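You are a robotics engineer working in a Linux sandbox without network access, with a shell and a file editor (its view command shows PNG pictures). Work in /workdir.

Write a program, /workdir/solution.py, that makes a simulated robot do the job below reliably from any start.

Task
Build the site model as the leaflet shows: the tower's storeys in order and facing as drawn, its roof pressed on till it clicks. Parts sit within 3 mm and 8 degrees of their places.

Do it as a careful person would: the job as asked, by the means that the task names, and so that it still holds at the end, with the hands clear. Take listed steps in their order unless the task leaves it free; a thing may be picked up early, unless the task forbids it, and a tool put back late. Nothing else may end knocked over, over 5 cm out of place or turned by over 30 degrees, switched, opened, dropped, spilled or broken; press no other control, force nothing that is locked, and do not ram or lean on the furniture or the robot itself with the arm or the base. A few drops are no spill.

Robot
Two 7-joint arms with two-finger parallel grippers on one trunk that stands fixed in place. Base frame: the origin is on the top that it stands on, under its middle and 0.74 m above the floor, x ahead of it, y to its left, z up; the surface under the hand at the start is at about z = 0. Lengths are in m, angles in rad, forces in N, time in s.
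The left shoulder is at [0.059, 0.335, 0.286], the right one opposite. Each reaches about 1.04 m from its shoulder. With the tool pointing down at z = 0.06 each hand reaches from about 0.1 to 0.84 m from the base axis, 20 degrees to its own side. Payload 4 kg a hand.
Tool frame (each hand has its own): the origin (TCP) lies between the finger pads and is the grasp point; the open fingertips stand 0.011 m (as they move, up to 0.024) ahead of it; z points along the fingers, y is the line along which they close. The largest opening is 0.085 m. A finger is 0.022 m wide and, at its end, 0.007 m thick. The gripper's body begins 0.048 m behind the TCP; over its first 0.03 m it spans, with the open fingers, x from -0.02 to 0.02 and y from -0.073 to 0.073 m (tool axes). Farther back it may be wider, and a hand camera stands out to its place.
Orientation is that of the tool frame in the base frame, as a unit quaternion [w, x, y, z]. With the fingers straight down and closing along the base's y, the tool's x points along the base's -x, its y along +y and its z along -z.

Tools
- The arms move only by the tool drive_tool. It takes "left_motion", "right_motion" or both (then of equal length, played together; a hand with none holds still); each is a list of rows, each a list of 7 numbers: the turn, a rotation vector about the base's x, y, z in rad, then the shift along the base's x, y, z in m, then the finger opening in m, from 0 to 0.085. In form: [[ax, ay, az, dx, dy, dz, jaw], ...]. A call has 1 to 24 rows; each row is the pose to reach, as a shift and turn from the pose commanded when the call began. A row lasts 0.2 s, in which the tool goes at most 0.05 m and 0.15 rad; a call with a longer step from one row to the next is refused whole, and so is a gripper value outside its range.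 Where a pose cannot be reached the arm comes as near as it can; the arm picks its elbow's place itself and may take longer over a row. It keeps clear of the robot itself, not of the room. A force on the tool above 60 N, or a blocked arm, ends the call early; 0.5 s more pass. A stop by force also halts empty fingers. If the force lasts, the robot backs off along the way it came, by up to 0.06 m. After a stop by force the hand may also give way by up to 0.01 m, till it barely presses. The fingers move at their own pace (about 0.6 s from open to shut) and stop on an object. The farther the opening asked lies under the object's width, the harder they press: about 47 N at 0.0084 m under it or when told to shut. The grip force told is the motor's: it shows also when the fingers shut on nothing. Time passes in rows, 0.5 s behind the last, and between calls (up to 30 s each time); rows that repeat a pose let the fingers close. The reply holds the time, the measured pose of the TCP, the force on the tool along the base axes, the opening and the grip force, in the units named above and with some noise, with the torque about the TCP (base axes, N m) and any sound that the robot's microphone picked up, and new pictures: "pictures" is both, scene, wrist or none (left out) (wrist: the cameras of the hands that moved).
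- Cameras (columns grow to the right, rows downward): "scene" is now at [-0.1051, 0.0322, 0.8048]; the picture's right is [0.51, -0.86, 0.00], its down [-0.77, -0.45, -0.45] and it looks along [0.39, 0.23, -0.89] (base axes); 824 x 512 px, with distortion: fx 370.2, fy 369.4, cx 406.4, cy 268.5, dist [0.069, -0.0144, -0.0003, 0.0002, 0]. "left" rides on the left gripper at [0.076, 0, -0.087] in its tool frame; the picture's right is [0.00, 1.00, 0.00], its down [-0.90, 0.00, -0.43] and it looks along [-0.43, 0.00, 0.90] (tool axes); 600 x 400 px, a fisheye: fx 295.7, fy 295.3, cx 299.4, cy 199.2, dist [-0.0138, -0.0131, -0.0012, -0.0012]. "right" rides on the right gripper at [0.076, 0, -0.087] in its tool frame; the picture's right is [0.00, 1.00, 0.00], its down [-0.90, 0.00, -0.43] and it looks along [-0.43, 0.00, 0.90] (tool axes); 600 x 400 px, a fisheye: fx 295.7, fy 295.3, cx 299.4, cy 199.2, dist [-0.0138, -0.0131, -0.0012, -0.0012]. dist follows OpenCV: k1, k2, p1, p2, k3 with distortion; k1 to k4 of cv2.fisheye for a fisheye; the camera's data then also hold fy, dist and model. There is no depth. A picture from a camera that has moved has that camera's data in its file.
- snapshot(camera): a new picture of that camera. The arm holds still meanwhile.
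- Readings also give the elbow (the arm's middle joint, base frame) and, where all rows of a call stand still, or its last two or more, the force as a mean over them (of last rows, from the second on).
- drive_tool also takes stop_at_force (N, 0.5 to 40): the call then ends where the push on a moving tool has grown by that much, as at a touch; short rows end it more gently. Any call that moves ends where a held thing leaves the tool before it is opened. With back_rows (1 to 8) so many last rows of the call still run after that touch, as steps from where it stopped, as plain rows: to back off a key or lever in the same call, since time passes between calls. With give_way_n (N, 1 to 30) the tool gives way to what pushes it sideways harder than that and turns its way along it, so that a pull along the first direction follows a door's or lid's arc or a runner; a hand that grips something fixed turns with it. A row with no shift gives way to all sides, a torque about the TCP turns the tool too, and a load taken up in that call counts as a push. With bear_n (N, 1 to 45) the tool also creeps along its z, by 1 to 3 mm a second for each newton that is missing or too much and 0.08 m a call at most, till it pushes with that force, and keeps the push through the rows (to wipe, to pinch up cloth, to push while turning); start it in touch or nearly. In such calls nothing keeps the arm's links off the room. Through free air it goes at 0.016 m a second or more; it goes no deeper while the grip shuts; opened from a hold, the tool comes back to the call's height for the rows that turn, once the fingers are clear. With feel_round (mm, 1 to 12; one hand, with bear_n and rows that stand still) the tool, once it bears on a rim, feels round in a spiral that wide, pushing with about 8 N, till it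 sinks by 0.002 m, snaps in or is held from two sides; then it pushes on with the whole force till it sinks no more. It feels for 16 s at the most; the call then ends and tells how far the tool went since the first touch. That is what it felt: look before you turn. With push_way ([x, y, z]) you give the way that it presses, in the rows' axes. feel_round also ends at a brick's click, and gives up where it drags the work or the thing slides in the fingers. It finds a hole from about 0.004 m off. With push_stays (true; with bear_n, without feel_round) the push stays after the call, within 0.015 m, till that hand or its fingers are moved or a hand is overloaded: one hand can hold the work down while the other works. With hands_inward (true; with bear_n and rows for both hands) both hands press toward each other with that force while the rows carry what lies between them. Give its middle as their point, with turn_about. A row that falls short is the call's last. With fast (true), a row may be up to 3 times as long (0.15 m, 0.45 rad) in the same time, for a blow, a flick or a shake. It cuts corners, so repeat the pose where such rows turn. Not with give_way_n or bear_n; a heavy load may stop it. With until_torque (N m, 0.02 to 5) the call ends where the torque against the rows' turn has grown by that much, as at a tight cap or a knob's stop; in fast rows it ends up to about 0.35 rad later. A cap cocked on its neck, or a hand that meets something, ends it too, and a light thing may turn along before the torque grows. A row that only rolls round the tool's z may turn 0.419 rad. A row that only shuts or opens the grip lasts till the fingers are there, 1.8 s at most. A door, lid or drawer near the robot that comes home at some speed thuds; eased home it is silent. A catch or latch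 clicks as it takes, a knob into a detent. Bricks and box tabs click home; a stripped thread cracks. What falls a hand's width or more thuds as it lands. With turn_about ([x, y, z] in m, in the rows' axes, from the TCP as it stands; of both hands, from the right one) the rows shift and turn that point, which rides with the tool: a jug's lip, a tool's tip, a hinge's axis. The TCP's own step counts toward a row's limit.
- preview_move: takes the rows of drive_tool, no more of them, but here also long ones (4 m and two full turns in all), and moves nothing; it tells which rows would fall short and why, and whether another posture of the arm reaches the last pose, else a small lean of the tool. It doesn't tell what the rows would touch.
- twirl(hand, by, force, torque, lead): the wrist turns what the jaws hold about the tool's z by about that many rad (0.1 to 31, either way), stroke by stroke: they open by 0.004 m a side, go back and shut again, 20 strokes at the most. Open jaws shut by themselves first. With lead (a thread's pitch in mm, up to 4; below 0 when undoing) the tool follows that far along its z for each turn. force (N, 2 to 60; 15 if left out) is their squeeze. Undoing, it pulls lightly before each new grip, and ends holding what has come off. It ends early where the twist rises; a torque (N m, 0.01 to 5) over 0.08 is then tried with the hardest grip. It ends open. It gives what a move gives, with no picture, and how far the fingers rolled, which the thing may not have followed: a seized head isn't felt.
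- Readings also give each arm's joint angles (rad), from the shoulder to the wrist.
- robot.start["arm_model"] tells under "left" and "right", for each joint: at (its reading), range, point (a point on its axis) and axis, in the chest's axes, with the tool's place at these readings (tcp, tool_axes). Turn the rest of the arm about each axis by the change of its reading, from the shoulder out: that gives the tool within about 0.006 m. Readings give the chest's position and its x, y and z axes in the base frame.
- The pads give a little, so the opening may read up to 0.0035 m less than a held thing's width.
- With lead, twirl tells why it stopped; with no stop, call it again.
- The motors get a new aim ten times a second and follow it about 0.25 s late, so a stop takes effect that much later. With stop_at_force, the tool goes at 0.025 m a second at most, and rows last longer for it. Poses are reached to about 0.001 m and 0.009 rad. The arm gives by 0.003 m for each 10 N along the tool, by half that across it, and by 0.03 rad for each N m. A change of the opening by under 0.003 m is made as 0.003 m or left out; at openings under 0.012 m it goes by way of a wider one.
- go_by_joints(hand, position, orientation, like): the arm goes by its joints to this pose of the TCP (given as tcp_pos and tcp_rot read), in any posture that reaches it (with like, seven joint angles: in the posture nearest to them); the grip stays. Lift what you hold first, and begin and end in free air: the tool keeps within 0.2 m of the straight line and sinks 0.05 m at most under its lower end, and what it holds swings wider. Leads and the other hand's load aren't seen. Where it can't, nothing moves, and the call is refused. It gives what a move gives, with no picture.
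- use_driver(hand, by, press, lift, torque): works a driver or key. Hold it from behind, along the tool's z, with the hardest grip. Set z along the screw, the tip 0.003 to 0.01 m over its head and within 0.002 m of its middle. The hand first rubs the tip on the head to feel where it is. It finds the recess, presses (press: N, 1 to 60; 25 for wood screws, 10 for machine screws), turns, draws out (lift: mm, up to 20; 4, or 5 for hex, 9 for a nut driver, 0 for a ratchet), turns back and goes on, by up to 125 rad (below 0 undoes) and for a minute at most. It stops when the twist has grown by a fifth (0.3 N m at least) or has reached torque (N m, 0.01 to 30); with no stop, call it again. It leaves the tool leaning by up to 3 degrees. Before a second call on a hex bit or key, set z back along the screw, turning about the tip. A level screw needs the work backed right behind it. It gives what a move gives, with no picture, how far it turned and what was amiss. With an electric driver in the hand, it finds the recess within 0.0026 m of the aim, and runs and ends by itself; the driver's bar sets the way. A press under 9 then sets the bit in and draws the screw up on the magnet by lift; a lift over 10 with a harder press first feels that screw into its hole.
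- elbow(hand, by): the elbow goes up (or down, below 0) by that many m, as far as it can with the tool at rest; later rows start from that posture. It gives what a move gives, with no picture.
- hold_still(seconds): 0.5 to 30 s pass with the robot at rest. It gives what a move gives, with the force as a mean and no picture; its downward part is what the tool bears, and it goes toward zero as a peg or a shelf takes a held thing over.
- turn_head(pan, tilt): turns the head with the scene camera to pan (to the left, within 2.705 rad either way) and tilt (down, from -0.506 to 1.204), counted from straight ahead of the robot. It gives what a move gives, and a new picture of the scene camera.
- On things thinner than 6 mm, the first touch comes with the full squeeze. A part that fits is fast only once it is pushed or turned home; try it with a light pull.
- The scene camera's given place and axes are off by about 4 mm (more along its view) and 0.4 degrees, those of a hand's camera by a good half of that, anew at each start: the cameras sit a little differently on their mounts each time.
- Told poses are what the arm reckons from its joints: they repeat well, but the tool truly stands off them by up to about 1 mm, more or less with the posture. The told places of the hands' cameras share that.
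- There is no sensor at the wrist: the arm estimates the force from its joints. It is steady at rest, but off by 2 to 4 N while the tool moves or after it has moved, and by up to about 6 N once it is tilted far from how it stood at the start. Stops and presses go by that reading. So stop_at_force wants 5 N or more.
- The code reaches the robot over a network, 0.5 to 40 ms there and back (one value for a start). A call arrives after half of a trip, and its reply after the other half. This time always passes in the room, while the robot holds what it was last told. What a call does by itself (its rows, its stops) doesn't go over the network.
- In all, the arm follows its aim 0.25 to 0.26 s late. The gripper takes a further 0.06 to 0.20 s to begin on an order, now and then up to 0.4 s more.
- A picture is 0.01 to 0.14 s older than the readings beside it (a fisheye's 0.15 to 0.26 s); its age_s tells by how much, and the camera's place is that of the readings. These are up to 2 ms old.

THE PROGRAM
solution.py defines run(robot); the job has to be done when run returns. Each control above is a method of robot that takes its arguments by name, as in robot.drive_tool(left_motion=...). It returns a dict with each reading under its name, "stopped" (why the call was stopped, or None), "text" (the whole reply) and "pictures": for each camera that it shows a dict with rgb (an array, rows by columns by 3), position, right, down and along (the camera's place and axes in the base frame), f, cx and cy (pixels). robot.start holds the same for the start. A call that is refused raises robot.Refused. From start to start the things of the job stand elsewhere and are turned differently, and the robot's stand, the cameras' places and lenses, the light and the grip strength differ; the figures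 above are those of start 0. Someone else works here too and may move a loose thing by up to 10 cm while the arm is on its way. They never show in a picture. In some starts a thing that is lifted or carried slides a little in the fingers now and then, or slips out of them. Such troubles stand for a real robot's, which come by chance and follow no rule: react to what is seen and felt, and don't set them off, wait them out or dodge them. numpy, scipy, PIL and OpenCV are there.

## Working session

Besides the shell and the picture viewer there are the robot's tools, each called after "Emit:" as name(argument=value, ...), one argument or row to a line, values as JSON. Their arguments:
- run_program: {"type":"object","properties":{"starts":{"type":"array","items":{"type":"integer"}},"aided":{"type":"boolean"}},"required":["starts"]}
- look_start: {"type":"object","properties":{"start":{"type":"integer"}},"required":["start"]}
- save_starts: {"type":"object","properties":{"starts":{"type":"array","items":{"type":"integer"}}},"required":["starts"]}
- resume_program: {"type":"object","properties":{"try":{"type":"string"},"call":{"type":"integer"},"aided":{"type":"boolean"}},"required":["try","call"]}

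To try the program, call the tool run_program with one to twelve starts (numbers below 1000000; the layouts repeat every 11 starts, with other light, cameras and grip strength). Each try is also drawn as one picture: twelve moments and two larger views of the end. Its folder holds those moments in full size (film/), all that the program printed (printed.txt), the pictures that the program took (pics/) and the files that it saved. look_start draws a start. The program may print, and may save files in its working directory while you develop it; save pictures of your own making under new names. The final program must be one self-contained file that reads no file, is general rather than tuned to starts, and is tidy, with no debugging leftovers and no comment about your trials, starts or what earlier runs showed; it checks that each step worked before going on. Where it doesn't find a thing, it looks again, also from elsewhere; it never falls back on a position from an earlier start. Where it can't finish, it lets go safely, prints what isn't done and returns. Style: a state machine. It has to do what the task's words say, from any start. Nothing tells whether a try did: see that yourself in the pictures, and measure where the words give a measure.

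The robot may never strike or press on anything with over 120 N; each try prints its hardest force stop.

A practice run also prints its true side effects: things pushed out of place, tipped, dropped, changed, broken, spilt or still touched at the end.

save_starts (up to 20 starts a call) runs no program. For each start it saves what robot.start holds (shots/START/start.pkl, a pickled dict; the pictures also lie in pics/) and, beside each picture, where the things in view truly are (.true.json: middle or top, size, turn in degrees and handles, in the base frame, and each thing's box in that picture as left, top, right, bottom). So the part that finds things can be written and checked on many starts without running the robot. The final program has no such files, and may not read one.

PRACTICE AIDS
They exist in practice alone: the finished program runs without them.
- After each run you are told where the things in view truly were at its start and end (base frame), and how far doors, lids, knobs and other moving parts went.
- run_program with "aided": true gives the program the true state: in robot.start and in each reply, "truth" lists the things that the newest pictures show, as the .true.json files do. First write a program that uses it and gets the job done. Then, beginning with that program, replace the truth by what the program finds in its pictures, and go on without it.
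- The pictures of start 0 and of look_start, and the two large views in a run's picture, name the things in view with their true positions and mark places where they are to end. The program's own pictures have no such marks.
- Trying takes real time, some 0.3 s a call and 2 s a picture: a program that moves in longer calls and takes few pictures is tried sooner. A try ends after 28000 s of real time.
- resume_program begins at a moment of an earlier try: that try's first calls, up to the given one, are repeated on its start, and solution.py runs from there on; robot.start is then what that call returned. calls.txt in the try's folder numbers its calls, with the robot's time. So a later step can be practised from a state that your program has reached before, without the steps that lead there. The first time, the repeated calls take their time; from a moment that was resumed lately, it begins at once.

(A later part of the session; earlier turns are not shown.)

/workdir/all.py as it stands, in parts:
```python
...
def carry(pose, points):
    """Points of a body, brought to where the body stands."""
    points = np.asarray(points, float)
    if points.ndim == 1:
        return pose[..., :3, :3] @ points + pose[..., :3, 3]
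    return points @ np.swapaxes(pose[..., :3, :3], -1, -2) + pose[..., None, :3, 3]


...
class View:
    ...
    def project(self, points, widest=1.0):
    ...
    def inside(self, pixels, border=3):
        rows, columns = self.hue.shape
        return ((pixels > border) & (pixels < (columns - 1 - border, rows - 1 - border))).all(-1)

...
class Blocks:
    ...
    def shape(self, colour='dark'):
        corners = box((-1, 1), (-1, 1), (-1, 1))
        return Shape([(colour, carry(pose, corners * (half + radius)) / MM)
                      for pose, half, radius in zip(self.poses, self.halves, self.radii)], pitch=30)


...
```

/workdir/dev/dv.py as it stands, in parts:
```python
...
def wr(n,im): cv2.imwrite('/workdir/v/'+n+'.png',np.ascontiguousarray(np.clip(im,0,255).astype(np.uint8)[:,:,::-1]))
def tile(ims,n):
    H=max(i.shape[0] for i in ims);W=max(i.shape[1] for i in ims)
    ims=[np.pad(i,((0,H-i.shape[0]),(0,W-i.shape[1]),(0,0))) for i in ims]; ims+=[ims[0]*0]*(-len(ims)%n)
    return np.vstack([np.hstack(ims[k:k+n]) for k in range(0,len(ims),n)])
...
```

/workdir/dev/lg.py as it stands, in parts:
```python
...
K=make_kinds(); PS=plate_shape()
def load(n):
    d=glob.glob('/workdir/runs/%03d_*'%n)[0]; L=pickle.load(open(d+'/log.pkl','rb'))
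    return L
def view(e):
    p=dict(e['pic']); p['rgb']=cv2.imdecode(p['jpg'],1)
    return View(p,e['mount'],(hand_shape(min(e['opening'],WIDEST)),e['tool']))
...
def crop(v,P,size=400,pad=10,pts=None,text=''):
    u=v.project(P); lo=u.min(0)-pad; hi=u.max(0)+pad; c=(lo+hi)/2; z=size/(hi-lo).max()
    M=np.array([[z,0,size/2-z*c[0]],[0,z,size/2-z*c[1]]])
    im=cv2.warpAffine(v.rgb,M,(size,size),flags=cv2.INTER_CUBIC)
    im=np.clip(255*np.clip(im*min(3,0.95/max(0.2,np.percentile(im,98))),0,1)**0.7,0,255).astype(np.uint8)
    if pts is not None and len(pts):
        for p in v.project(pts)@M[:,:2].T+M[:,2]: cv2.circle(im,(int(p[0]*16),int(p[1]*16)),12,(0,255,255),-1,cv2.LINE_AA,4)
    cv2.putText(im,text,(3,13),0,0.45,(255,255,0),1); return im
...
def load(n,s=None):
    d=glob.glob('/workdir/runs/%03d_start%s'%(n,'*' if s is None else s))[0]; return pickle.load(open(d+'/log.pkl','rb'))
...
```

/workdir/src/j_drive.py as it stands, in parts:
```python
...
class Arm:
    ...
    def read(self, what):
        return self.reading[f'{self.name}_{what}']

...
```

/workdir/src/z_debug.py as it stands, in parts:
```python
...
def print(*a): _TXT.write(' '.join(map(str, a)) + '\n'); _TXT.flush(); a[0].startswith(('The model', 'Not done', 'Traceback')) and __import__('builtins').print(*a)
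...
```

```bash
cd /workdir && cat src/c_view.py src/d_fit.py src/f_parts.py
```

```text
# ------------------------------------------------------------------ pictures

# Hue in degrees, its leeway, and the least saturation of each paint.
PAINTS = {'orange': (20, 10, 0.45), 'yellow': (43, 10, 0.45), 'lime': (97, 17, 0.2), 'green': (130, 14, 0.38),
          'board': (153, 15, 0.2), 'teal': (183, 14, 0.35), 'river': (205, 10, 0.25), 'blue': (223, 14, 0.35),
          'purple': (263, 20, 0.25), 'pink': (343, 9, 0.4), 'red': (359, 9, 0.4), 'brown': (22, 18, 0.22)}


def ramp(value, low, high):
    return np.clip((value - low) / (high - low), 0, 1)


class View:
    """One picture with its camera."""

    def __init__(self, picture, mount=np.eye(4), hand=None):
        self.lens = picture
        axes = np.array([picture['right'], picture['down'], picture['along']]).T
        self.told = frame(picture['position'], Rotation.from_matrix(axes).as_matrix())
        self.remount(mount)
        self.rgb = np.asarray(picture['rgb'], np.float32)[..., :3] / 255
        self.blockers = [hand] if hand else []
        self._balance()

    def remount(self, mount):
        self.pose = self.told @ mount
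        self.eye = self.pose[:3, 3]
        self.maps = {}

    def _balance(self):
        """Take the colour cast from the bright, nearly grey pixels."""
        pixels = cv2.blur(self.rgb, (3, 3))[::4, ::4].reshape(-1, 3)
        top, least = pixels.max(1), pixels.min(1)
        grey = (least > 0.7 * top) & (top > 0.5 * np.percentile(top, 97)) & (top < 0.97)
        white = np.median(pixels[grey], axis=0) if grey.sum() > 100 else np.full(3, 0.7)
        self.white = float(white.mean())
        smooth = cv2.GaussianBlur(self.rgb * (self.white / white).astype(np.float32), (0, 0), 0.9)
        self.hue, self.saturation, self.value = cv2.split(cv2.cvtColor(smooth, cv2.COLOR_RGB2HSV))
        self.light = smooth.mean(2) / self.white

    def project(self, points, widest=1.0):
        local = (np.asarray(points) - self.eye) @ self.pose[:3, :3]
        k = self.lens['dist']
        if self.lens['model'] == 'fisheye':
            off = np.hypot(local[..., 0], local[..., 1]) + 1e-12
            angle = np.arctan2(off, local[..., 2])
            scale = angle * np.polyval([k[3], k[2], k[1], k[0], 1], angle ** 2) / off
            x, y, seen = local[..., 0] * scale, local[..., 1] * scale, angle < widest
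        else:
            depth = np.maximum(local[..., 2], 1e-6)
            x, y = local[..., 0] / depth, local[..., 1] / depth
            r2 = np.minimum(x * x + y * y, 4)
            scale = np.polyval([k[4], k[1], k[0], 1], r2)
            x, y, seen = (x * scale + 2 * k[2] * x * y + k[3] * (r2 + 2 * x * x),
                          y * scale + 2 * k[3] * x * y + k[2] * (r2 + 2 * y * y), r2 < 2.5)
        pixels = np.stack([self.lens['f'] * x + self.lens['cx'], self.lens['fy'] * y + self.lens['cy']], -1)
        return np.where(seen[..., None], pixels, -1e4).astype(np.float32)

    def inside(self, pixels, border=3):
        rows, columns = self.hue.shape
        return ((pixels > border) & (pixels < (columns - 1 - border, rows - 1 - border))).all(-1)

    @staticmethod
    def read(image, pixels, mode=cv2.INTER_LINEAR):
        flat = np.ascontiguousarray(pixels, np.float32).reshape(-1, 2)
        sheet = np.resize(flat, (len(flat) // 512 + 1, 512, 2))
        values = cv2.remap(image, sheet, None, mode).reshape(-1, *image.shape[2:])
        return values[:len(flat)].reshape(pixels.shape[:-1] + image.shape[2:])

    def paint(self, colour):
        """For each pixel, from 0 to 1, how much it looks like that colour."""
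        if colour not in self.maps:
            if colour in PAINTS:
                hue, leeway, least = PAINTS[colour]
                off = np.abs((self.hue - hue + 180) % 360 - 180)
                image = (ramp(off, 1.4 * leeway, 0.7 * leeway) * ramp(self.saturation, 0.7 * least, 1.1 * least)
                         * ramp(self.value, 0.04, 0.1))
            elif colour == 'white':
                image = ramp(self.saturation, 0.35, 0.2) * ramp(self.light, 0.25, 0.45)
            elif colour == 'grey':
                image = ramp(self.saturation, 0.3, 0.15) * ramp(self.light, 1.0, 0.8)
            else:
                image = ramp(self.light / (cv2.blur(self.light, (21, 21)) + 0.02), 0.85, 0.6)
            self.maps[colour] = image.astype(np.float32)
        return self.maps[colour]

    def free(self):
        """1 where the picture shows the room, 0 where it shows the hand."""
        if 'free' not in self.maps:
            mask = np.ones(self.hue.shape, np.float32)
            for shape, pose in self.blockers:
                for hull in shape.hulls:
                    pixels = self.project(carry(pose, hull.points[hull.vertices]), widest=1.6)
                    pixels = pixels[pixels[:, 0] > -5e3]
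                    if len(pixels) > 2:
                        cv2.fillConvexPoly(mask, cv2.convexHull(pixels.astype(np.int32)), 0)
            self.maps['free'] = cv2.erode(mask, np.ones((5, 5)))
        return self.maps['free']

    def evidence(self, colour):
        """For each pixel, how much it speaks for (above 0) or against a surface of that colour lying there."""
        if (colour, 'evidence') not in self.maps:
            gain, doubt = {'white': (0.75, 0.6), 'grey': (0.5, 0.4), 'dark': (1.4, 0.3), 'hole': (1.2, 0.2),
                           'brown': (1.2, 0.3), 'lime': (3, 1)}.get(colour, (2, 1))
            self.maps[colour, 'evidence'] = (gain * self.paint(colour) - doubt) * self.free()
        return self.maps[colour, 'evidence']

    def blocked(self, points, others=()):
        """Which points lie behind the hand or behind the other bodies, given as (shape, pose)."""
        hidden = np.zeros(len(points), bool)
        for shape, pose in [*self.blockers, *others]:
            back = inverse(pose)
            eye, local = carry(back, self.eye), carry(back, points)
            near = np.linalg.norm(np.cross(unit(local - eye), shape.middle - eye), axis=1) < shape.radius
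            if near.any():
                hidden[near] |= shape.hides(eye, local[near])
        return hidden


# ------------------------------------------------------------------ fitting shapes to pictures

class Outline:
    """The edges of a shape that a view should show: where they lie and which way is across them."""

    def __init__(self, view, shape, pose, others=()):
        axes = pose[:3, :3]
        eye = carry(inverse(pose), view.eye)
        ray = unit(shape.edge_at - eye)
        facing = -np.einsum('nkj,nj->nk', shape.edge_faces, ray)
        rim = (facing[:, 0] > 0) != (facing[:, 1] > 0)
        keep = rim | ((shape.edge_kind != Shape.SMOOTH) & (facing.min(1) > 0.2))
        keep[keep] = view.inside(view.project(carry(pose, shape.edge_at[keep])), 5)
        keep[keep] = ~shape.hides(eye, shape.edge_at[keep] + 0.4 * MM * shape.edge_out[keep])
        square = np.cross(shape.edge_way, ray)
        across = np.where((shape.edge_kind == Shape.SMOOTH)[:, None],
                          shape.edge_out - ray * (shape.edge_out * ray).sum(1, keepdims=True),
                          square * np.sign((square * shape.edge_out).sum(1, keepdims=True) + 1e-12))
        across = unit(across) @ axes.T
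        points = carry(pose, shape.edge_at)
        pixel = np.linalg.norm(points - view.eye, axis=1) / view.lens['f']
        for side in (-2, 2):
            keep[keep] = ~view.blocked((points + side * pixel[:, None] * across)[keep], others)
        self.local, self.points, self.across, self.pixel = (a[keep] for a in (shape.edge_at, points, across, pixel))
        self.colour, self.rim, self.mark = shape.edge_colour[keep], rim[keep], shape.edge_kind[keep] == Shape.MARK
        self.weight = np.minimum(1, (shape.edge_length * np.linalg.norm(square, axis=1) / pixel)[keep] / 5)
        self.weight[~self.rim & ~self.mark] *= 0.5
        self.slope = np.c_[self.across, np.cross(self.points - pose[:3, 3], self.across)] / self.pixel[:, None]

    def measure(self, view, leeway):
        """For each edge point: how many pixels outward its edge truly is, and how sure that is."""
        start = view.project(self.points)
        way = view.project(self.points + self.across * self.pixel[:, None]) - start
        way[np.abs(way) > 5] = 0
        reach = np.ceil(2.2 * leeway.max()) + 3
        steps = np.arange(-reach, reach + 0.1, 0.5)
        track = start[:, None] + steps[:, None] * way[:, None]
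        beside = way[:, None, ::-1] * (1, -1)
        line = sum(view.read(view.rgb, track + k * beside, cv2.INTER_CUBIC) for k in (-1.2, 0, 1.2)) / (3 * view.white)
        change = line[:, 6:-2] - line[:, 2:-6]
        rise = np.linalg.norm(change, axis=2)
        strength = np.maximum(rise / (0.25 + line[:, 4:-4].mean(2)) - 0.03, 0)
        trust = strength / (strength + 0.12) * self._likeness(view, track, change.sum(2))
        trust *= view.inside(track[:, 4:-4], 2)
        peak = (rise >= np.roll(rise, 1, 1)) & (rise > np.roll(rise, -1, 1))
        peak[:, [0, -1]] = False
        best = np.argmax(peak * trust * np.exp(-0.5 * (steps[4:-4] / leeway[:, None]) ** 2), axis=1)
        rows, best = np.arange(len(best)), np.clip(best, 1, rise.shape[1] - 2)
        before, top, after = rise[rows, best - 1], rise[rows, best], rise[rows, best + 1]
        offset = steps[4:-4][best] + np.clip(0.25 * (before - after) / np.minimum(before - 2 * top + after, -1e-9), -0.3, 0.3)
        brighter = np.tanh(4 * change[rows, best].mean(1) / (line[rows, best + 4].mean(1) + 0.1))
        return offset, (peak * trust)[rows, best], brighter

    def _likeness(self, view, track, brightening):
        """How well the colours on the two sides of each spot suit the edge that is sought."""
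        like = np.ones_like(brightening)
        for colour in set(self.colour):
            rows = self.colour == colour
            if colour in ('dark', 'hole'):
                like[rows] = np.where(brightening[rows] > 0, 1, 0.3 * (colour == 'hole'))
                continue
            paint = view.read(view.paint(colour), track[rows])
            inner, outer = paint[:, :-8], paint[:, 8:]
            if colour in ('white', 'grey'):
                like[rows] = 0.1 + 0.9 * inner
            else:
                border = (self.rim | self.mark)[rows, None]
                like[rows] = 0.08 + 0.92 * inner * np.where(border, 1 - 0.75 * outer, outer)
        return like


class Estimate:
    """A pose with its covariance; match is the share of the edges that were found where they should be."""

    def __init__(self, pose, cov, match=0.0, support=0.0):
        self.pose, self.cov, self.match, self.support = pose, cov, match, support

    def moved(self, change):
        """The same estimate, told in another frame."""
        both = np.kron(np.eye(2), change[:3, :3])
        return Estimate(change @ self.pose, both @ self.cov @ both.T, self.match, self.support)

    def loosened(self, cov):
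        return Estimate(self.pose, self.cov + cov, self.match, self.support)


def fit(views, shape, prior, others=()):
    """Refine a pose on the edges that the views show."""
    known = np.zeros((7, 7))
    known[:6, :6], known[6, 6] = np.linalg.inv(prior.cov), 1 / 0.3 ** 2
    pose, bleed = prior.pose, 0.0
    for narrowing in (1, 0.7, 0.45, 0.3, 0.15, 0):
        found = []
        for view in views:
            edges = Outline(view, shape, pose, others)
            if edges.weight.sum() > 2:
                doubt = np.sqrt(np.einsum('ni,ij,nj->n', edges.slope, prior.cov, edges.slope))
                leeway = np.maximum(np.minimum(doubt, 12) * narrowing, 1.2)
                offset, trust, brighter = edges.measure(view, leeway)
                found.append((offset, trust, leeway, edges.weight, np.c_[edges.slope, -brighter]))
        if not found:
            return Estimate(prior.pose, prior.cov)
        offset, trust, leeway, length, slope = map(np.concatenate, zip(*found))
        step, pull = np.r_[np.zeros(6), bleed], known @ np.r_[difference(prior.pose, pose), 0]
        for scale in (1.0, 0.7, 0.5, 0.4):
            weight = length * trust / (1 + ((offset - slope @ step) / (scale * leeway)) ** 2) / (0.6 * leeway) ** 2
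            total = known + slope.T @ (slope * weight[:, None])
            step = np.linalg.solve(total, slope.T @ (weight * offset) + pull)
        pose, bleed = nudged(pose, step[:6]), step[6]
    support = (length * ramp(trust, 0.1, 0.4) * ramp(np.abs(offset - slope @ step), 1.5, 0.7)).sum()
    return Estimate(pose, np.linalg.inv(total)[:6, :6], support / length.sum(), support)


def fill(views, shape, poses):
    """For each pose, how well the colours of the shape's visible faces agree with the views (1 is perfect)."""
    stride = slice(None, None, max(1, len(shape.skin_at) // 500))
    at, normals, colours = shape.skin_at[stride], shape.skin_normal[stride], shape.skin_colour[stride]
    agreed, best = np.zeros(len(poses)), np.zeros(len(poses))
    for view in views:
        facing = np.maximum(unit(carry(inverse(poses), view.eye) - shape.middle) @ normals.T, 0)
        for colour in set(colours):
            rows, columns = np.nonzero(facing * (colours == colour) > 0.1)
            pixels = view.project(carry(poses, at[colours == colour])[rows, np.cumsum(colours == colour)[columns] - 1])
            agreed += np.bincount(rows, facing[rows, columns] * view.read(view.evidence(colour), pixels), len(poses))
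            best += np.bincount(rows, facing[rows, columns] * view.read(view.free(), pixels), len(poses)) * {
                'white': 0.15, 'grey': 0.1, 'dark': 0.5, 'hole': 0.5, 'lime': 2}.get(colour, 1)
    return agreed, best


def calibrate(views, estimates):
    """How the hand's camera truly sits on its mount, and the plate's pose, from several fits of the plate."""
    seen = [inverse(view.pose) @ estimate.pose for view, estimate in zip(views, estimates)]
    weights = [np.linalg.cholesky(np.linalg.inv(estimate.cov + spread(0.4, 0.1))).T for estimate in estimates]
    first = estimates[0].pose

    def misfit(x):
        mount, plate = nudged(np.eye(4), x[:6]), nudged(first, x[6:])
        return np.concatenate([w @ difference(view.told @ mount @ pose, plate) for view, pose, w in zip(views, seen, weights)]
                              + [x[:3] / (3 * MM), x[3:6] / (0.35 * DEG), plate[:2, 2] / (0.1 * DEG),
                                 [(plate[2, 3] - PLATE_TOP) / (0.6 * MM)]])

    best = least_squares(misfit, np.zeros(12), x_scale=MM, loss='soft_l1', f_scale=2).x
    return nudged(np.eye(4), best[:6]), nudged(first, best[6:])


# ------------------------------------------------------------------ kinds of parts and the leaflet

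class Kind:
    """What is known of one kind of part; measures in mm, origin in the middle of its underside.

    sides: for each way to pinch it (bearing of the line of closing in degrees, width, half length, low, high).
    turns: in how many turns about its upright it looks the same. rests: what may point up once it has toppled.
    """

    def __init__(self, colour, shape, blocks, sides, turns, rests, least_view=0):
        self.colour, self.shape, self.blocks, self.sides = colour, shape, blocks, sides
        self.twins = frame(axes=turn(np.arange(turns)[:, None] * Z * 2 * np.pi / turns))
        self.rests = [Rotation.align_vectors([Z], [up])[0].as_matrix() for up in [Z, *rests]]
        self.least_view = least_view * DEG

    def lying(self, axes, x, y, floor):
        """The pose (or poses) in which the part, turned so, has its middle over x, y and rests on the floor."""
        middle = axes @ self.shape.middle
        lowest = (axes[..., 2, :] @ self.shape.corners.T).min(-1)
        return frame(np.stack(np.broadcast_arrays(x - middle[..., 0], y - middle[..., 1], floor - lowest), -1), axes)

    @cached_property
    def grips(self):
        """All sound ways to hold the part: tool poses in its frame, widths, and costs."""
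        found = []
        for bearing, width, half, low, high in self.sides:
            face = box(np.linspace(-half, half, 2 * int(half / 2) + 1), (0,), np.linspace(low, high, 9)) * MM
            spots = box(np.linspace(-1, 1, 5) * max(0.7 * half, 7), (0,), np.linspace(low + 4, high + 2, 6)) * MM
            pitches = turn(np.arange(0, 360, 7.5)[:, None] * DEG * Y)
            axes = np.concatenate([pitches, pitches @ turn(Z * np.pi)])
            tools = frame(spots[:, None] - axes[:, :, 2] * (fingertip(width * MM) - 10 * MM), axes).reshape(-1, 4, 4)
            on_pad = (carry(inverse(tools), face) - Z * fingertip(width * MM)) / MM
            touch = (np.abs(on_pad[..., 0]) < 9.5) & (on_pad[..., 2] < -1.5) & (on_pad[..., 2] > -34)
            if half:
                firmness = touch.mean(1) * 2 * half * (high - low) / 260
            else:
                firmness = touch.mean(1) * (high - low) / 9
            middle = touch @ face / np.maximum(touch.sum(1), 1)[:, None]
            cost = 3 * np.maximum(0, 1 - firmness) + np.abs(middle[:, 0]) / (25 * MM)
            tools = frame(axes=turn(Z * (bearing - 90) * DEG)) @ tools
            keep = firmness > 0.45
            keep[keep] = clearance(hand_blocks(width * MM)[4:], tools[keep], self.blocks) > 2 * MM
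            found.append((tools[keep], np.full(keep.sum(), width * MM), cost[keep]))
        return [np.concatenate(column) for column in zip(*found)]


def make_kinds():
    def storey(colour, width=42, hole=-11.05, terrace=True):
        return Kind(colour, storey_shape(colour, width, hole, terrace),
                    Blocks.of((-29, 29), (-width / 2, width / 2), (0, 22)),
                    [(90, width, 28, 1, 21), (0, 58, width / 2 - 1, 1, 21)], 1 if terrace else 2, [X, -X, Y, -Y, -Z])

    return {
        'hall': Kind('yellow', hall_shape(),
                     Blocks.of((-29, 29), (-18, 18), (0, 23)) + Blocks.of((-29, 29), (-14, 14), (9, 37), 8),
                     [(90, 36, 28, 1, 22), (0, 58, 14, 1, 26)], 2, [X, Y, (0, 14, -18)]),
        'dome': Kind('purple', dome_shape(),
                     Blocks.of((-25, 25), (-25, 25), (-9, 41), 25) + Blocks.of((-19, 19), (-19, 19), (0, 20)),
                     [(90, 50, 0, 1, 20)], 12, [X, (1, 0, -1), -Z]),
        'bridge': Kind('pink', bridge_shape(), Blocks.of((-35, 35), (-9, 9), (0, 17)),
                       [(90, 18, 24, 1, 15), (0, 70, 8, 0, 9)], 2, [Y, -Z]),
        'tree': Kind('green', tree_shape(), Blocks.of((-12, 12), (-12, 12), (-2, 48), 11),
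                     [(90, 24, 0, 24, 35)], 24, [X, (1, 0, 0.37)], least_view=48),
        'orange storey': storey('orange', 58, 0, False), 'white storey': storey('white'),
        'teal storey': storey('teal'), 'blue storey': storey('blue'),
        'roof': Kind('red', roof_shape(),
                     Blocks.of((-17, 17), (-15, 15), (0, 15)) + Blocks.of((-2, 2), (-2, 2), (15, 34)),
                     [(90, 30, 16, 1, 14), (0, 34, 14, 1, 14)], 2, [X, Y, (19, 0, -16), (0, 19, -14)])}


class Place:
    """Where a part belongs on the plate, and how far above that (entry, mm) it first meets its seat.

    Below the height inside, it has surely passed the rim. The roof stays proud of its place till it is pressed.
    """

    FLOOR = 1.0

    def __init__(self, kind, at, z, bearing, entry, hole=0.0):
        axes = turn(Z * bearing * DEG)
        self.kind, self.entry, self.inside = kind, entry * MM, max(entry - 5, 0.6 * entry) * MM
        self.proud = 2 * MM * (kind == 'roof')
        self.pose = frame((np.r_[at, z + self.FLOOR] - axes @ X * hole) * MM, axes)


def leaflet_steps():
    """The leaflet's steps in order; the places within one step may be filled in any order."""
    tower = [('orange storey', 90, 0), ('white storey', -90, -11.05), ('teal storey', 90, -11.05),
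             ('white storey', -90, -11.05), ('blue storey', 90, -11.05), ('roof', 90, 0)]
    return ([[Place('hall', HALL_SEAT, 0, 90, SEAT_TOP)], [Place('dome', DOME_RING, 0, 0, SEAT_TOP)],
             [Place('bridge', np.mean(ABUTMENTS, 0), ABUTMENT_TOP, 90, PEG_TOP - ABUTMENT_TOP)],
             [Place('tree', at, 0, 0, SOCKET_TOP) for at in SOCKETS]]
            + [[Place(kind, CORE, 22 * level, bearing, CORE_TOP - 22 * level, hole)]
               for level, (kind, bearing, hole) in enumerate(tower)])


def plate_blocks():
    """The plate with all that is fixed on it, in its own frame."""
    def stud(at, half_x, half_y, top):
        return Blocks.of((at[0] - half_x, at[0] + half_x), (at[1] - half_y, at[1] + half_y), (-5, top))

    blocks = (Blocks.of((-80, 80), (-120, 120), (-PLATE_SIZE[2], 0)) + stud(CORE, 7, 9, CORE_TOP)
              + stud(HALL_SEAT, 21.5, 32.5, SEAT_TOP) + stud(DOME_RING, 28, 28, SEAT_TOP))
    for at in SOCKETS:
        blocks += stud(at, 7, 7, SOCKET_TOP)
    for at in ABUTMENTS:
        blocks += stud(at, 9, 6, ABUTMENT_TOP) + stud(at, 2.5, 2.5, PEG_TOP)
    return blocks
```

```bash
cd /workdir && cat src/z_debug.py && cat dev/lg.py && cat dev/brief.sh && cat dev/ed.py
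```

```text
# ---- development only
import pickle as _pk, time as _tm, traceback as _tb
np.set_printoptions(precision=2, suppress=True, linewidth=200)
_LOG = []
_TXT = open('debug.txt', 'w')
def print(*a): _TXT.write(' '.join(map(str, a)) + '\n'); _TXT.flush(); a[0].startswith(('The model', 'Not done', 'Traceback')) and __import__('builtins').print(*a)
_B = [None]
def _dd(a, b): return difference(a, b) * np.r_[1e3, 1e3, 1e3, 57.3, 57.3, 57.3]
def _name(b, t): return next(n for n, k in b.site.kinds.items() if k is t.kind)
def _wrap_state(name):
    f = getattr(Builder, name)
    def g(self):
        _B[0] = self; self._state = name
        t = max(a.reading['time'] for a in self.crew.arms); c = _tm.process_time()
        r = f(self)
        m = self.move; o = ''
        if name == 'choose' and m and r == self.reach:
            o = '>>> %s %s cost %.1f w%d tilt %d %s at %s up %.2f' % (m.kind.colour, m.arm.name, m.cost, m.width * 1e3, np.arccos(-m.grip[2, 2]) / DEG * -np.sign(m.grip[2, 0]), 'direct' if m.place else 'STAGE %s' % m.goal[:3, 3], (self.site.middle_of(m.thing) * 1e3).round(), m.thing.estimate.pose[2, 2])
        if name == 'survey':
            o = 'mount %s feet %s' % (_dd(self.arm.mount, np.eye(4)), self.site.bench.feet + self.site.bench.board[0, 3])
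            for th in self.site.things:
                e = th.estimate; o += '\n    %s %s yaw %d tilt %d m%.2f c%.2f' % (th.kind.colour, (carry(e.pose, th.kind.shape.middle) * 1e3).round(), np.arctan2(e.pose[1, 0], e.pose[0, 0]) / DEG, np.arccos(min(1, e.pose[2, 2])) / DEG, e.match, e.colour)
        if name == 'reach' and m: o = 'm%.2f c%.2f' % (m.thing.estimate.match, getattr(m.thing.estimate, 'colour', 9))
        if name == 'grip': o = 'opening %.1f force %.0f' % (self.arm.opening * 1e3, self.arm.read('grip_force'))
        if self.arm and name in ('reach', 'carry_over'): o += ' q %s' % (self.arm.angles.round(1))
        if name in ('recover', 'search'): o = 'lacking %s' % [n for n in self.site.kinds if self.site.lacking(n)]
        if o or name not in ('align', 'insert', 'release', 'verify'): print('[%5.1f] %s (cpu %.1f) %s' % (t, name, _tm.process_time() - c, o))
        return r
    g.__name__ = name
    setattr(Builder, name, g)
for _n in 'find_bench survey choose search reach grip carry_over set_down align insert release recover finish verify press press_home inspect put_aside give_up'.split():
    if hasattr(Builder, _n): _wrap_state(_n)
def _look2(self):
    r = self.robot.snapshot(camera=self.name); b = _B[0]; p = dict(r['pictures'][self.name]); s = b.site
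    p['jpg'] = cv2.imencode('.png', p['rgb'])[1]; rgb = p.pop('rgb')
    m = b.move
    _LOG.append(dict(state=b._state, pic=p, truth=r.get('truth'), tool=self.tool, opening=self.opening, mount=self.mount, arm=self.name, time=self.reading['time'],
                     plate=s.bench.plate.pose if s.bench else None, board=s.bench.board if s.bench else None, feet=s.bench.feet if s.bench else None,
                     things=[(_name(b, t), s.pose_of(t), t.place is not None, t.holder is not None, m is not None and t is m.thing, t.estimate.cov) for t in s.things],
                     goal=m.goal if m and m.place else None))
    return self.view(r['pictures'][self.name])
Arm.look = _look2
_play = Arm.play
def _play2(self, poses, **o):
    try: return _play(self, poses, **o)
    finally:
        t = self.reading['text']; extra = [l for l in t.split('\n') if not l.startswith(('left_', 'right_', 'time', 'chest', 'head', 'done', 'truth')) and 'joints allow' not in l and 'changed by as much as was asked' not in l]
        if extra: print('      ~', ' / '.join(extra)[:330])
Arm.play = _play2
_sh = Site.sight_held
def _sh2(self, thing, view):
    before = thing.estimate; e = _sh(self, thing, view)
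    self._last = 'inhand %s m%.2f%s' % (_dd(inverse(thing.holder.tool) @ e.pose, before.pose), e.match, '' if before is thing.estimate else ' SLID')
    if before is not thing.estimate: print('    SLID', self._last)
    return e
Site.sight_held = _sh2
_ip = Site.in_place
def _ip2(self, thing, view):
    r = _ip(self, thing, view); goal = (self.sight_plate(view) or self.bench.plate).pose @ thing.place.pose
    e = fit([view], thing.kind.shape, Estimate(goal, spread(1.2, 1.5)), self.bodies(thing))
    print('    #%d in place %s: %s off %s m%.2f s%d' % (len(_LOG) - 1, thing.kind.colour, r, _dd(e.pose, goal), e.match, e.support)); return r
Site.in_place = _ip2
_cf = Site.confirm
def _cf2(self, thing, view):
    k = thing.estimate; shape = thing.kind.shape; e = rated([view], shape, fit([view], shape, k.loosened(spread(0.7, 1)), self.bodies(thing)))
    r = _cf(self, thing, view); print('    #%d confirm %s %s m%.2f c%.2f' % (len(_LOG) - 1, r, _dd(e.pose, k.pose), e.match, e.colour)); return r
Site.confirm = _cf2
def _note(self, what, value):
    a = self.arm; o = ''; s = self.site
    if isinstance(value, View):
        _LOG[-1]['state'] = what
        if a.held:
            e = fit([value], a.held.kind.shape, a.held.estimate.loosened(spread(.7, 1)).moved(a.tool))
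            p = fit([value], s.plate_shape, Estimate(s.bench.plate.pose, spread((2, 2, .8), (.2, .2, 1))), s.bodies(s.bench))
            o = 'seen %s m%.2f/%.2f' % (_dd(e.pose, p.pose @ self.move.goal), e.match, p.match)
    elif what == 'aligning': o = s._last
    else: o = str(value)
    print('    #%d %s: %s %s %s' % (len(_LOG) - 1, what, _dd(a.tool, self.seat), '' if what == 'aligning' else 'F %s' % a.read('contact_force'), o))
Builder.note = _note
_run = run
def run(robot):
    try: _run(robot)
    except Exception: print(_tb.format_exc())
    finally: _pk.dump(_LOG, open('log.pkl', 'wb'))
exec(open('/workdir/dev/dv.py').read())
K=make_kinds(); PS=plate_shape()
def load(n):
    d=glob.glob('/workdir/runs/%03d_*'%n)[0]; L=pickle.load(open(d+'/log.pkl','rb'))
    return L
def view(e):
    p=dict(e['pic']); p['rgb']=cv2.imdecode(p['jpg'],1)
    return View(p,e['mount'],(hand_shape(min(e['opening'],WIDEST)),e['tool']))
def cur(e):
    t=[t for t in e['things'] if t[4]]
    return t[0] if t else None
def lst(L):
    print(' '.join('%d:%s/%s'%(i,e['state'],cur(e)[0][:4] if cur(e) else '') for i,e in enumerate(L)))
def full(e,label='',draw=True,gain=1.0):
    v=view(e); im=np.clip(v.rgb*255*gain,0,255).astype(np.uint8).copy()
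    t=cur(e)
    if t and draw:
        for p in v.project(Outline(v,K[t[0]].shape,t[1]).points): cv2.circle(im,(int(p[0]),int(p[1])),0,(255,0,255),-1)
    cv2.putText(im,label+' '+e['state'],(3,13),0,0.5,(255,255,0),1); return im
def zoom(e,size=400,pad=30,draw=True,label=''):
    v=view(e); t=cur(e); P=Outline(v,K[t[0]].shape,t[1]).points
    if len(P)<3: P=carry(t[1],K[t[0]].shape.corners)
    if draw: return overlay(v,P,size,pad=pad,text=label+' '+e['state'])
    u=v.project(P); lo=u.min(0)-pad; hi=u.max(0)+pad; c=(lo+hi)/2; z=size/(hi-lo).max()
    im=cv2.warpAffine(v.rgb,np.array([[z,0,size/2-z*c[0]],[0,z,size/2-z*c[1]]]),(size,size),flags=cv2.INTER_CUBIC)
    im=np.clip(im*255*min(2.2,0.95/max(0.2,np.percentile(im,98))),0,255).astype(np.uint8); cv2.putText(im,label+' '+e['state'],(3,13),0,0.45,(255,255,0),1); return im
def crop(v,P,size=400,pad=10,pts=None,text=''):
    u=v.project(P); lo=u.min(0)-pad; hi=u.max(0)+pad; c=(lo+hi)/2; z=size/(hi-lo).max()
    M=np.array([[z,0,size/2-z*c[0]],[0,z,size/2-z*c[1]]])
    im=cv2.warpAffine(v.rgb,M,(size,size),flags=cv2.INTER_CUBIC)
    im=np.clip(255*np.clip(im*min(3,0.95/max(0.2,np.percentile(im,98))),0,1)**0.7,0,255).astype(np.uint8)
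    if pts is not None and len(pts):
        for p in v.project(pts)@M[:,:2].T+M[:,2]: cv2.circle(im,(int(p[0]*16),int(p[1]*16)),12,(0,255,255),-1,cv2.LINE_AA,4)
    cv2.putText(im,text,(3,13),0,0.45,(255,255,0),1); return im
def plate_in(v,e):
    return fit([v],PS,Estimate(e['plate'],spread((2,2,.8),(.2,.2,1))))
def load(n,s=None):
    d=glob.glob('/workdir/runs/%03d_start%s'%(n,'*' if s is None else s))[0]; return pickle.load(open(d+'/log.pkl','rb'))
def crew_at(e,s):
    st=pickle.load(open(f'/workdir/shots/{s%11}/start.pkl','rb'))
    class R: start=st
    C=Crew(R); S=C.site; S.kinds=K
    S.bench=Bench(Estimate(e['plate'],spread(.5,.1))); S.bench.board=e['board']; S.bench.feet=e['feet']
    places=[p for st_ in S.steps for p in st_]
    for n,p,pl,h,c,cov in e['things']:
        t=Thing(K[n],Estimate(p,cov)); t.name=n; t.cur=c
        if pl: t.place=min((q for q in places if q.kind==n),key=lambda q:np.linalg.norm((e['plate']@q.pose-p)[:3,3]))
        S.things.append(t)
    def put(a,T):
        a.reading=dict(a.reading); a.reading[a.name+'_tcp_pos']=T[:3,3]; a.reading[a.name+'_tcp_rot']=np.roll(Rotation.from_matrix(T[:3,:3]).as_quat(),1); a.reading[a.name+'_joint angles']=a.chain.solve(T[None])[0][0]
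    for a in C.arms:
        a.calibrated=True
        if a.name==e['arm']: put(a,e['tool']); C.arm=a
        else: put(a,C.parking(a))
    return C
#!/bin/sh
# brief.sh rundir: only the notable lines
grep -E "SLID|blocked|felt|False off|confirm False|~|^[a-zA-Z]|STAGE|recover|search|put_aside|Traceback|Error" $(ls $1/debug.txt $1/printed.txt 2>/dev/null | head -1) | grep -v "heard: snap" | cut -c1-${2:-190}
def sub(f,a,b):
    f='/workdir/src/'+f; s=open(f).read(); assert s.count(a)==1,(f,a,s.count(a)); open(f,'w').write(s.replace(a,b))
def cut(f,a,b,new):
    f='/workdir/src/'+f; s=open(f).read(); i=s.index(a); j=s.index(b,i) if b else len(s); open(f,'w').write(s[:i]+new+s[j:])
```

```bash
cd /workdir && sh dev/brief.sh runs/019_start8 170 | tail -40; ls runs/019_start8 runs/019_start8/film
```

```text
[ 39.5] choose (cpu 1.2) >>> yellow right cost 6.2 w58 tilt -7 STAGE [0.22 0.07 0.  ] at [ 478. -372.   20.] up 1.00
[ 54.4] choose (cpu 1.0) >>> yellow right cost 6.5 w58 tilt -22 STAGE [0.22 0.07 0.  ] at [ 477. -373.   18.] up 0.97
    SLID inhand [ 5.3   0.68 -0.67  0.48 16.2  -0.01] m0.86 SLID
[127.3] choose (cpu 0.6) >>> pink right cost 8.9 w18 tilt 0 STAGE [0.22 0.07 0.  ] at [ 414. -460.   18.] up 1.00
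    SLID inhand [-0.3  -0.37  3.53  0.09  2.54  0.05] m0.81 SLID
    #32 aligning: [-0.23  1.88 20.95 -2.74 -0.52 -0.02]  inhand [-0.3  -0.37  3.53  0.09  2.54  0.05] m0.81 SLID
[398.3] choose (cpu 1.4) >>> teal right cost 13.9 w42 tilt -150 STAGE [0.23 0.07 0.03] at [238. -58.  20.] up -1.00
    SLID inhand [ 0.54 -0.44  3.48  0.   -1.5   0.21] m0.95 SLID
    #75 aligning: [-0.26 -0.46 66.15  1.03  0.15  0.26]  inhand [ 0.54 -0.44  3.48  0.   -1.5   0.21] m0.95 SLID
The model is built.
runs/019_start8:
calls.txt
debug.txt
film
film.png
log.pkl
pics
printed.txt
solution.py

runs/019_start8/film:
00_0s.png
01_29s.png
02_61s.png
03_81s.png
04_107s.png
05_143s.png
06_185s.png
07_240s.png
08_304s.png
09_359s.png
10_452s.png
11_544s.png
```

```bash
cd /workdir && head -20 runs/019_start8/debug.txt | cut -c1-200; echo ...; awk '/^\[3[89]|^\[4[0-7]/{p=1} /^\[4[89]/{p=0} p' runs/019_start8/debug.txt | cut -c1-180
```

```text
[  0.0] find_bench (cpu 0.3) 
[  0.0] survey (cpu 11.6) mount [ 1.22  0.15 -2.91 -0.03  0.11 -0.05] feet [0.51 0.51 0.51 0.52 0.51 0.52 0.52 0.52 0.51 0.51 0.51]
    yellow [ 478. -372.   20.] yaw 87 tilt 1 m0.80 c0.76
    purple [ 355. -623.   30.] yaw 8 tilt 5 m0.61 c0.80
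    pink [ 414. -460.   18.] yaw 23 tilt 0 m0.82 c0.91
    green [ 201. -493.   33.] yaw 0 tilt 0 m0.83 c0.72
    green [ 277. -575.   33.] yaw 0 tilt 0 m0.72 c0.81
    green [ 140. -313.   24.] yaw 10 tilt 0 m0.91 c0.50
    orange [ 430. -103.   20.] yaw 88 tilt 0 m0.70 c0.97
    teal [238. -58.  20.] yaw -88 tilt 178 m0.71 c0.59
    blue [322. -49.  20.] yaw 70 tilt 0 m0.71 c0.69
    red [406.  10.  25.] yaw 106 tilt 0 m0.78 c0.86
    white [  44. -189.   11.] yaw 14 tilt 0 m0.82 c0.99
    white [ 465. -175.   18.] yaw -14 tilt 4 m0.83 c0.82
[ 39.5] choose (cpu 1.2) >>> yellow right cost 6.2 w58 tilt -7 STAGE [0.22 0.07 0.  ] at [ 478. -372.   20.] up 1.00
[ 39.5] reach (cpu 0.5) m0.82 c0.95 q [-0.5  0.6 -0.6  2.   0.7  0.6 -0.6]
[ 54.4] choose (cpu 1.0) >>> yellow right cost 6.5 w58 tilt -22 STAGE [0.22 0.07 0.  ] at [ 477. -373.   18.] up 0.97
[ 54.4] reach (cpu 0.5) m0.78 c0.98 q [-0.5  0.6 -0.6  2.1  0.7  0.5 -0.6]
    #10 confirm True [ 1.48  0.57 -0.47 -0.15  0.11  0.08] m0.49 c0.76
[ 57.1] grip (cpu 0.1) opening 58.1 force 45
...
[398.3] choose (cpu 1.4) >>> teal right cost 13.9 w42 tilt -150 STAGE [0.23 0.07 0.03] at [238. -58.  20.] up -1.00
[398.3] reach (cpu 0.4) m0.95 c0.87 q [ 0.6  1.  -1.   1.7  0.8  1.5 -0.3]
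[409.9] choose (cpu 0.2) >>> teal right cost 2.7 w42 tilt 0 direct at [239. -57.  20.] up 1.00
[409.9] reach (cpu 0.5) m0.96 c0.92 q [ 0.2  0.8 -1.2  2.2  1.   0.9 -0.4]
    #68 confirm True [-0.29  0.79  0.42  0.32 -0.05  0.02] m0.95 c0.89
[412.6] grip (cpu 0.1) opening 41.9 force 46
[419.7] carry_over (cpu 0.1)  q [-0.3  0.1 -0.8  2.2  0.1  0.9 -2. ]
    #69 aligning: [ 0.06 -1.27 91.41 -0.23 -0.13 -0.15]  inhand [-0.26  0.75 -0.19  0.28  0.19 -0.39] m0.92
    #70 aligning: [-0.03 -0.09 77.87  0.25  0.1  -0.1 ]  inhand [-0.1   0.89 -0.16  0.19  0.04 -0.42] m0.92
    #70 probe: [-0.13  0.01 61.17 -0.24  0.1  -0.1 ] F [1.7, -1.6, 0.5] False
    #70 down: [-0.03  0.01  0.97 -0.24  0.1  -0.02] F [-0.1, 0.1, 4.0] True
    #71 seated: [-0.03  0.01  0.97 -0.24  0.1  -0.02] F [-0.1, 0.1, 4.0] seen [ 0.22 -0.18  0.23 -0.42  0.02 -0.06] m0.70/0.88
    #72 in place teal: True off [ 0.1  -0.13  0.53  0.15  0.47  0.07] m0.85 s107
[440.9] choose (cpu 0.3) >>> white left cost 3.8 w42 tilt 7 direct at [  44. -189.   11.] up 1.00
[440.9] reach (cpu 2.3) m0.86 c1.03 q [ 1.2  0.8 -0.5  1.6  0.3  0.8 -2. ]
    #74 confirm True [-0.02  0.4  -0.1   0.4  -0.14 -0.06] m0.85 c1.03
[452.3] grip (cpu 0.1) opening 41.9 force 46
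[459.1] carry_over (cpu 0.4)  q [ 1.   1.1 -0.8  0.5  0.7  1.8  0.2]
    SLID inhand [ 0.54 -0.44  3.48  0.   -1.5   0.21] m0.95 SLID
    #75 aligning: [-0.26 -0.46 66.15  1.03  0.15  0.26]  inhand [ 0.54 -0.44  3.48  0.   -1.5   0.21] m0.95 SLID
    #76 aligning: [ 0.17 -0.   56.39  0.27 -0.06 -0.03]  inhand [ 0.29  0.29 -0.36  0.06  0.04  0.  ] m0.94
    #76 probe: [-0.23 -0.2  38.99  0.27 -0.05 -0.19] F [0.1, -0.1, -0.1] False
    #76 down: [-0.33 -0.6   0.49 -0.14 -0.13 -0.19] F [0.0, -1.6, 1.6] True
    #77 seated: [-0.33 -0.6   0.49 -0.14 -0.13 -0.19] F [0.0, -1.6, 1.6] seen [-0.15 -0.72  0.42  0.05 -0.15 -0.03] m0.89/0.89
    #78 in place white: True off [-0.21 -0.69  0.82  0.32 -0.19 -0.1 ] m0.97 s151
[476.9] choose (cpu 0.3) >>> blue left cost 2.0 w42 tilt 0 direct at [322. -49.  20.] up 1.00
[476.9] reach (cpu 0.3) m0.78 c0.84 q [ 0.4  0.9 -1.   1.7  0.8  1.   0.2]
    #80 confirm True [ 0.33  0.21 -0.25 -0.25 -0.08 -0.06] m0.93 c0.88
```

View /workdir/runs/019_start8/film.png

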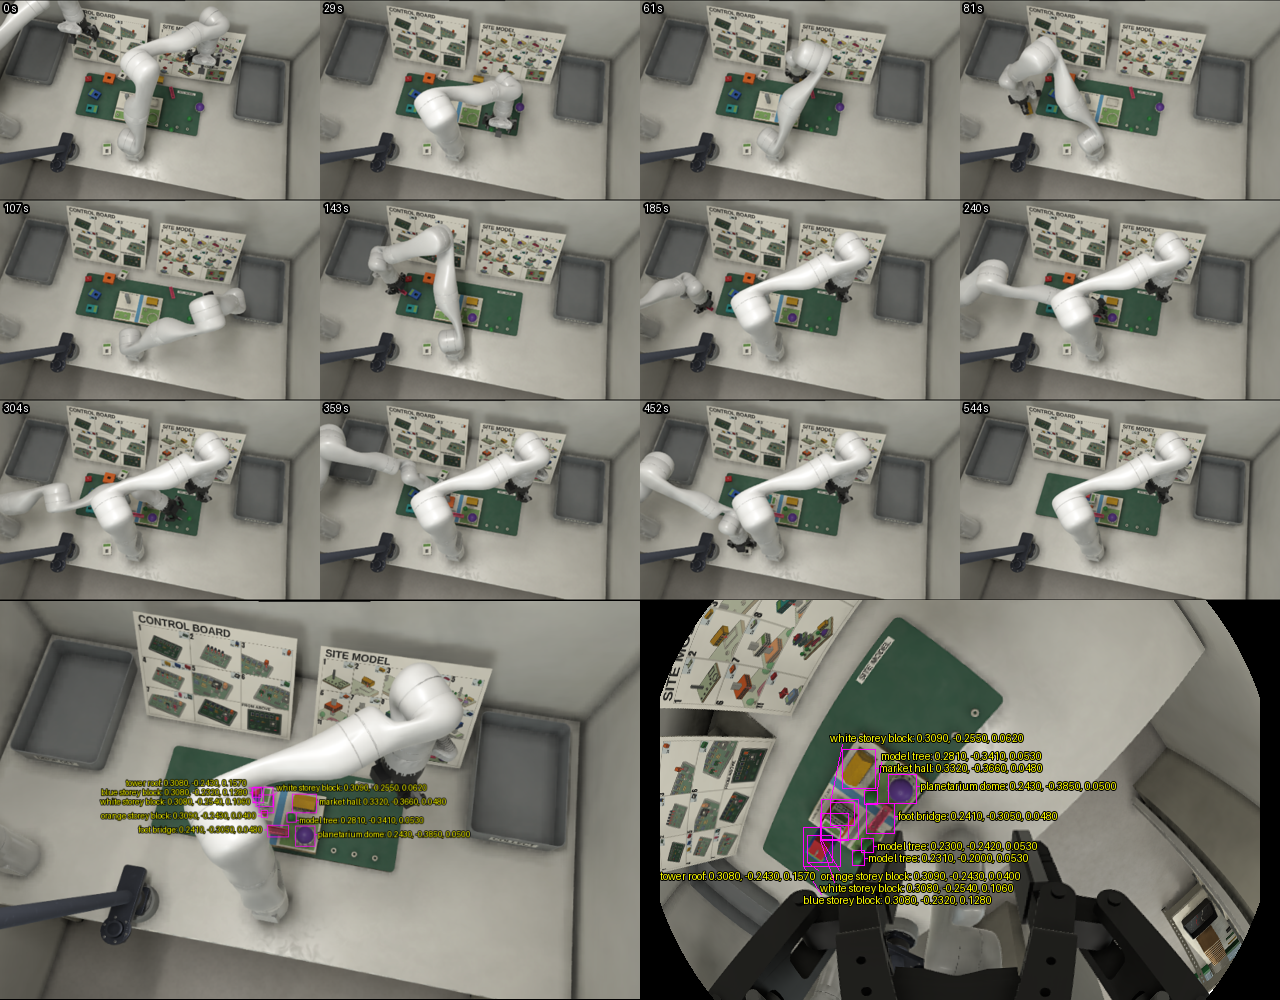

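```bash
cd /workdir && head -16 runs/019_start9/debug.txt | cut -c1-160; cat dev/dv.py | head -50; cat > /tmp/a.py <<'E'
exec(open('/workdir/dev/lg.py').read())
L=load(19,9)
tr=[t for e in L for t in (e['truth'] or []) if 'bridge' in str(t.get('name'))][:1]; print(tr)
e=L[9]; b=[t for t in e['things'] if t[0]=='bridge'][0]
P=carry(b[1],K['bridge'].shape.corners)
ims=[crop(view(x),P,300,25,text=str(i)) for i,x in enumerate(L[:8]) if view(x).inside(view(x).project(P)).all()]
wr('a',tile(ims,4))
E
python3 /tmp/a.py
```

```text
[  0.0] find_bench (cpu 0.6) 
[  0.0] survey (cpu 12.7) mount [ 1.2   0.66  1.31 -0.29  0.04  0.01] feet [0.51 0.51 0.51 0.52 0.51 0.52 0.52 0.52 0.51 0.51 0.51]
    yellow [ 359. -513.   27.] yaw -25 tilt 0 m0.94 c0.93
    purple [ 285. -602.   28.] yaw 12 tilt 0 m0.73 c0.84
    pink [ 446. -405.   18.] yaw 97 tilt 91 m0.52 c0.84
    green [ 269. -520.   32.] yaw 0 tilt 0 m0.77 c0.87
    green [ 148. -324.   23.] yaw 9 tilt 0 m0.91 c0.46
    green [ 116. -394.   24.] yaw 10 tilt 0 m0.87 c0.37
    orange [388. -82.  20.] yaw 107 tilt 0 m0.72 c1.01
    teal [ 226. -119.   19.] yaw -90 tilt 0 m0.72 c0.71
    blue [301. -38.  19.] yaw 172 tilt 0 m0.80 c0.74
    red [401.   6.  24.] yaw 99 tilt 0 m0.95 c0.87
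    white [ 465. -207.   17.] yaw -69 tilt 10 m0.94 c0.89
    white [ 117. -213.   11.] yaw -82 tilt 0 m0.82 c0.99
[ 39.9] choose (cpu 0.4) >>> yellow right cost 2.1 w58 tilt 7 direct at [ 359. -513.   27.] up 1.00
[ 39.9] reach (cpu 0.6) m0.92 c1.01 q [-1.2  0.6 -0.8  2.1  0.5  0.7 -1.9]
import sys,glob,pickle,json,time
def build(pat='[a-y]_*.py'):
    return ''.join(open(f).read() for f in sorted(glob.glob('/workdir/src/'+pat)))
exec(compile(build(),'/workdir/all.py','exec'))
open('/workdir/all.py','w').write(build())
np.set_printoptions(precision=2,suppress=True,linewidth=170)
def wr(n,im): cv2.imwrite('/workdir/v/'+n+'.png',np.ascontiguousarray(np.clip(im,0,255).astype(np.uint8)[:,:,::-1]))
def tile(ims,n):
    H=max(i.shape[0] for i in ims);W=max(i.shape[1] for i in ims)
    ims=[np.pad(i,((0,H-i.shape[0]),(0,W-i.shape[1]),(0,0))) for i in ims]; ims+=[ims[0]*0]*(-len(ims)%n)
    return np.vstack([np.hstack(ims[k:k+n]) for k in range(0,len(ims),n)])
def qR(q): return Rotation.from_quat([q[1],q[2],q[3],q[0]]).as_matrix()
def overlay(v,P,size=400,col=None,pad=12,gain=None,extra=None,text=''):
    u=v.project(P); ok=v.inside(u,0)
    if not ok.any(): return np.zeros((size,size,3),np.uint8)
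    lo=u[ok].min(0)-pad; hi=u[ok].max(0)+pad; c=(lo+hi)/2; z=size/(hi-lo).max()
    M=np.array([[z,0,size/2-z*c[0]],[0,z,size/2-z*c[1]]])
    im=cv2.warpAffine(v.rgb,M,(size,size),flags=cv2.INTER_CUBIC)
    g=gain or min(2.2,0.95/max(0.2,np.percentile(im,98)))
    im=np.clip(im*255*g,0,255).astype(np.uint8)
    for k,p in enumerate(u@M[:,:2].T+M[:,2]):
        if ok[k]: cv2.circle(im,(int(p[0]*16),int(p[1]*16)),14,(255,0,255) if col is None else tuple(int(x) for x in col[k]),-1,cv2.LINE_AA,4)
    cv2.putText(im,text,(3,13),0,0.45,(255,255,0),1)
    return im
KEY={'orange storey block':'orange','white storey block':'white','teal storey block':'teal','blue storey block':'blue','market hall':'hall','planetarium dome':'dome','foot bridge':'bridge','model tree':'tree','tower roof':'roof'}
def shapes():
    return dict(orange=storey_shape('orange',58,0,False),white=storey_shape('white',42,-11.05,True),teal=storey_shape('teal',42,-11.05,True),blue=storey_shape('blue',42,-11.05,True),hall=hall_shape(),dome=dome_shape(),bridge=bridge_shape(),tree=tree_shape(),roof=roof_shape(),plate=plate_shape())
def tpose(t):
    if t['name']=='site plate': return frame([*t['centre'][:2],0.0293],turn(Z*(t["yaw"]+90)*DEG))
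    return frame(np.array(t['centre'])-Z*t['size'][2]/2,turn(Z*t['yaw']*DEG))
def showfit(v,shape,r,size=400,text='',others=()):
    e=Outline(v,shape,r.pose,others)
    if len(e.points)<3: return np.zeros((size,size,3),np.uint8)
    miss,trust,_=e.measure(v,np.full(len(e.points),1.2))
    col=np.where((trust<0.15)[:,None],[120,120,120],np.where((np.abs(miss)<0.7)[:,None],[0,255,0],np.where((miss>0)[:,None],[255,0,255],[0,200,255])))
    return overlay(v,e.points,size,col,text=text+' m%.2f s%d'%(r.match,r.support))
def sd(r): return np.sqrt(np.diag(r.cov))*np.r_[1e3,1e3,1e3,57.3,57.3,57.3]
def dd(a,b): return difference(a,b)*np.r_[1e3,1e3,1e3,57.3,57.3,57.3]
CAMF=frame(CAMERA,np.array([[0,1,0],[-0.9028,0,-0.43],[-0.43,0,0.9028]]).T) if 'CAMERA' in dir() else None
def wire(v,B,im,col=(255,255,0)):
    c=box((-1,1),(-1,1),(-1,1))
    for p,h,r in zip(B.poses,B.halves,B.radii):
        P=carry(p,c*(h+r*0.8))
        for i in range(8):
            for j in range(i):
                if bin(i^j).count('1')==1:
                    u=v.project(np.linspace(P[i],P[j],8)); u=u[u[:,0]>-999]
                    if len(u)>1: cv2.polylines(im,[(u*16).astype(np.int32)],False,col,1,cv2.LINE_AA,4)
    return im

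[{'name': 'foot bridge', 'centre': [0.447, -0.405, 0.017], 'size': [0.07, 0.018, 0.017], 'yaw': 98.0, 'tilt': 0, 'foot_top_z': [0.008, 0.025]}]
```

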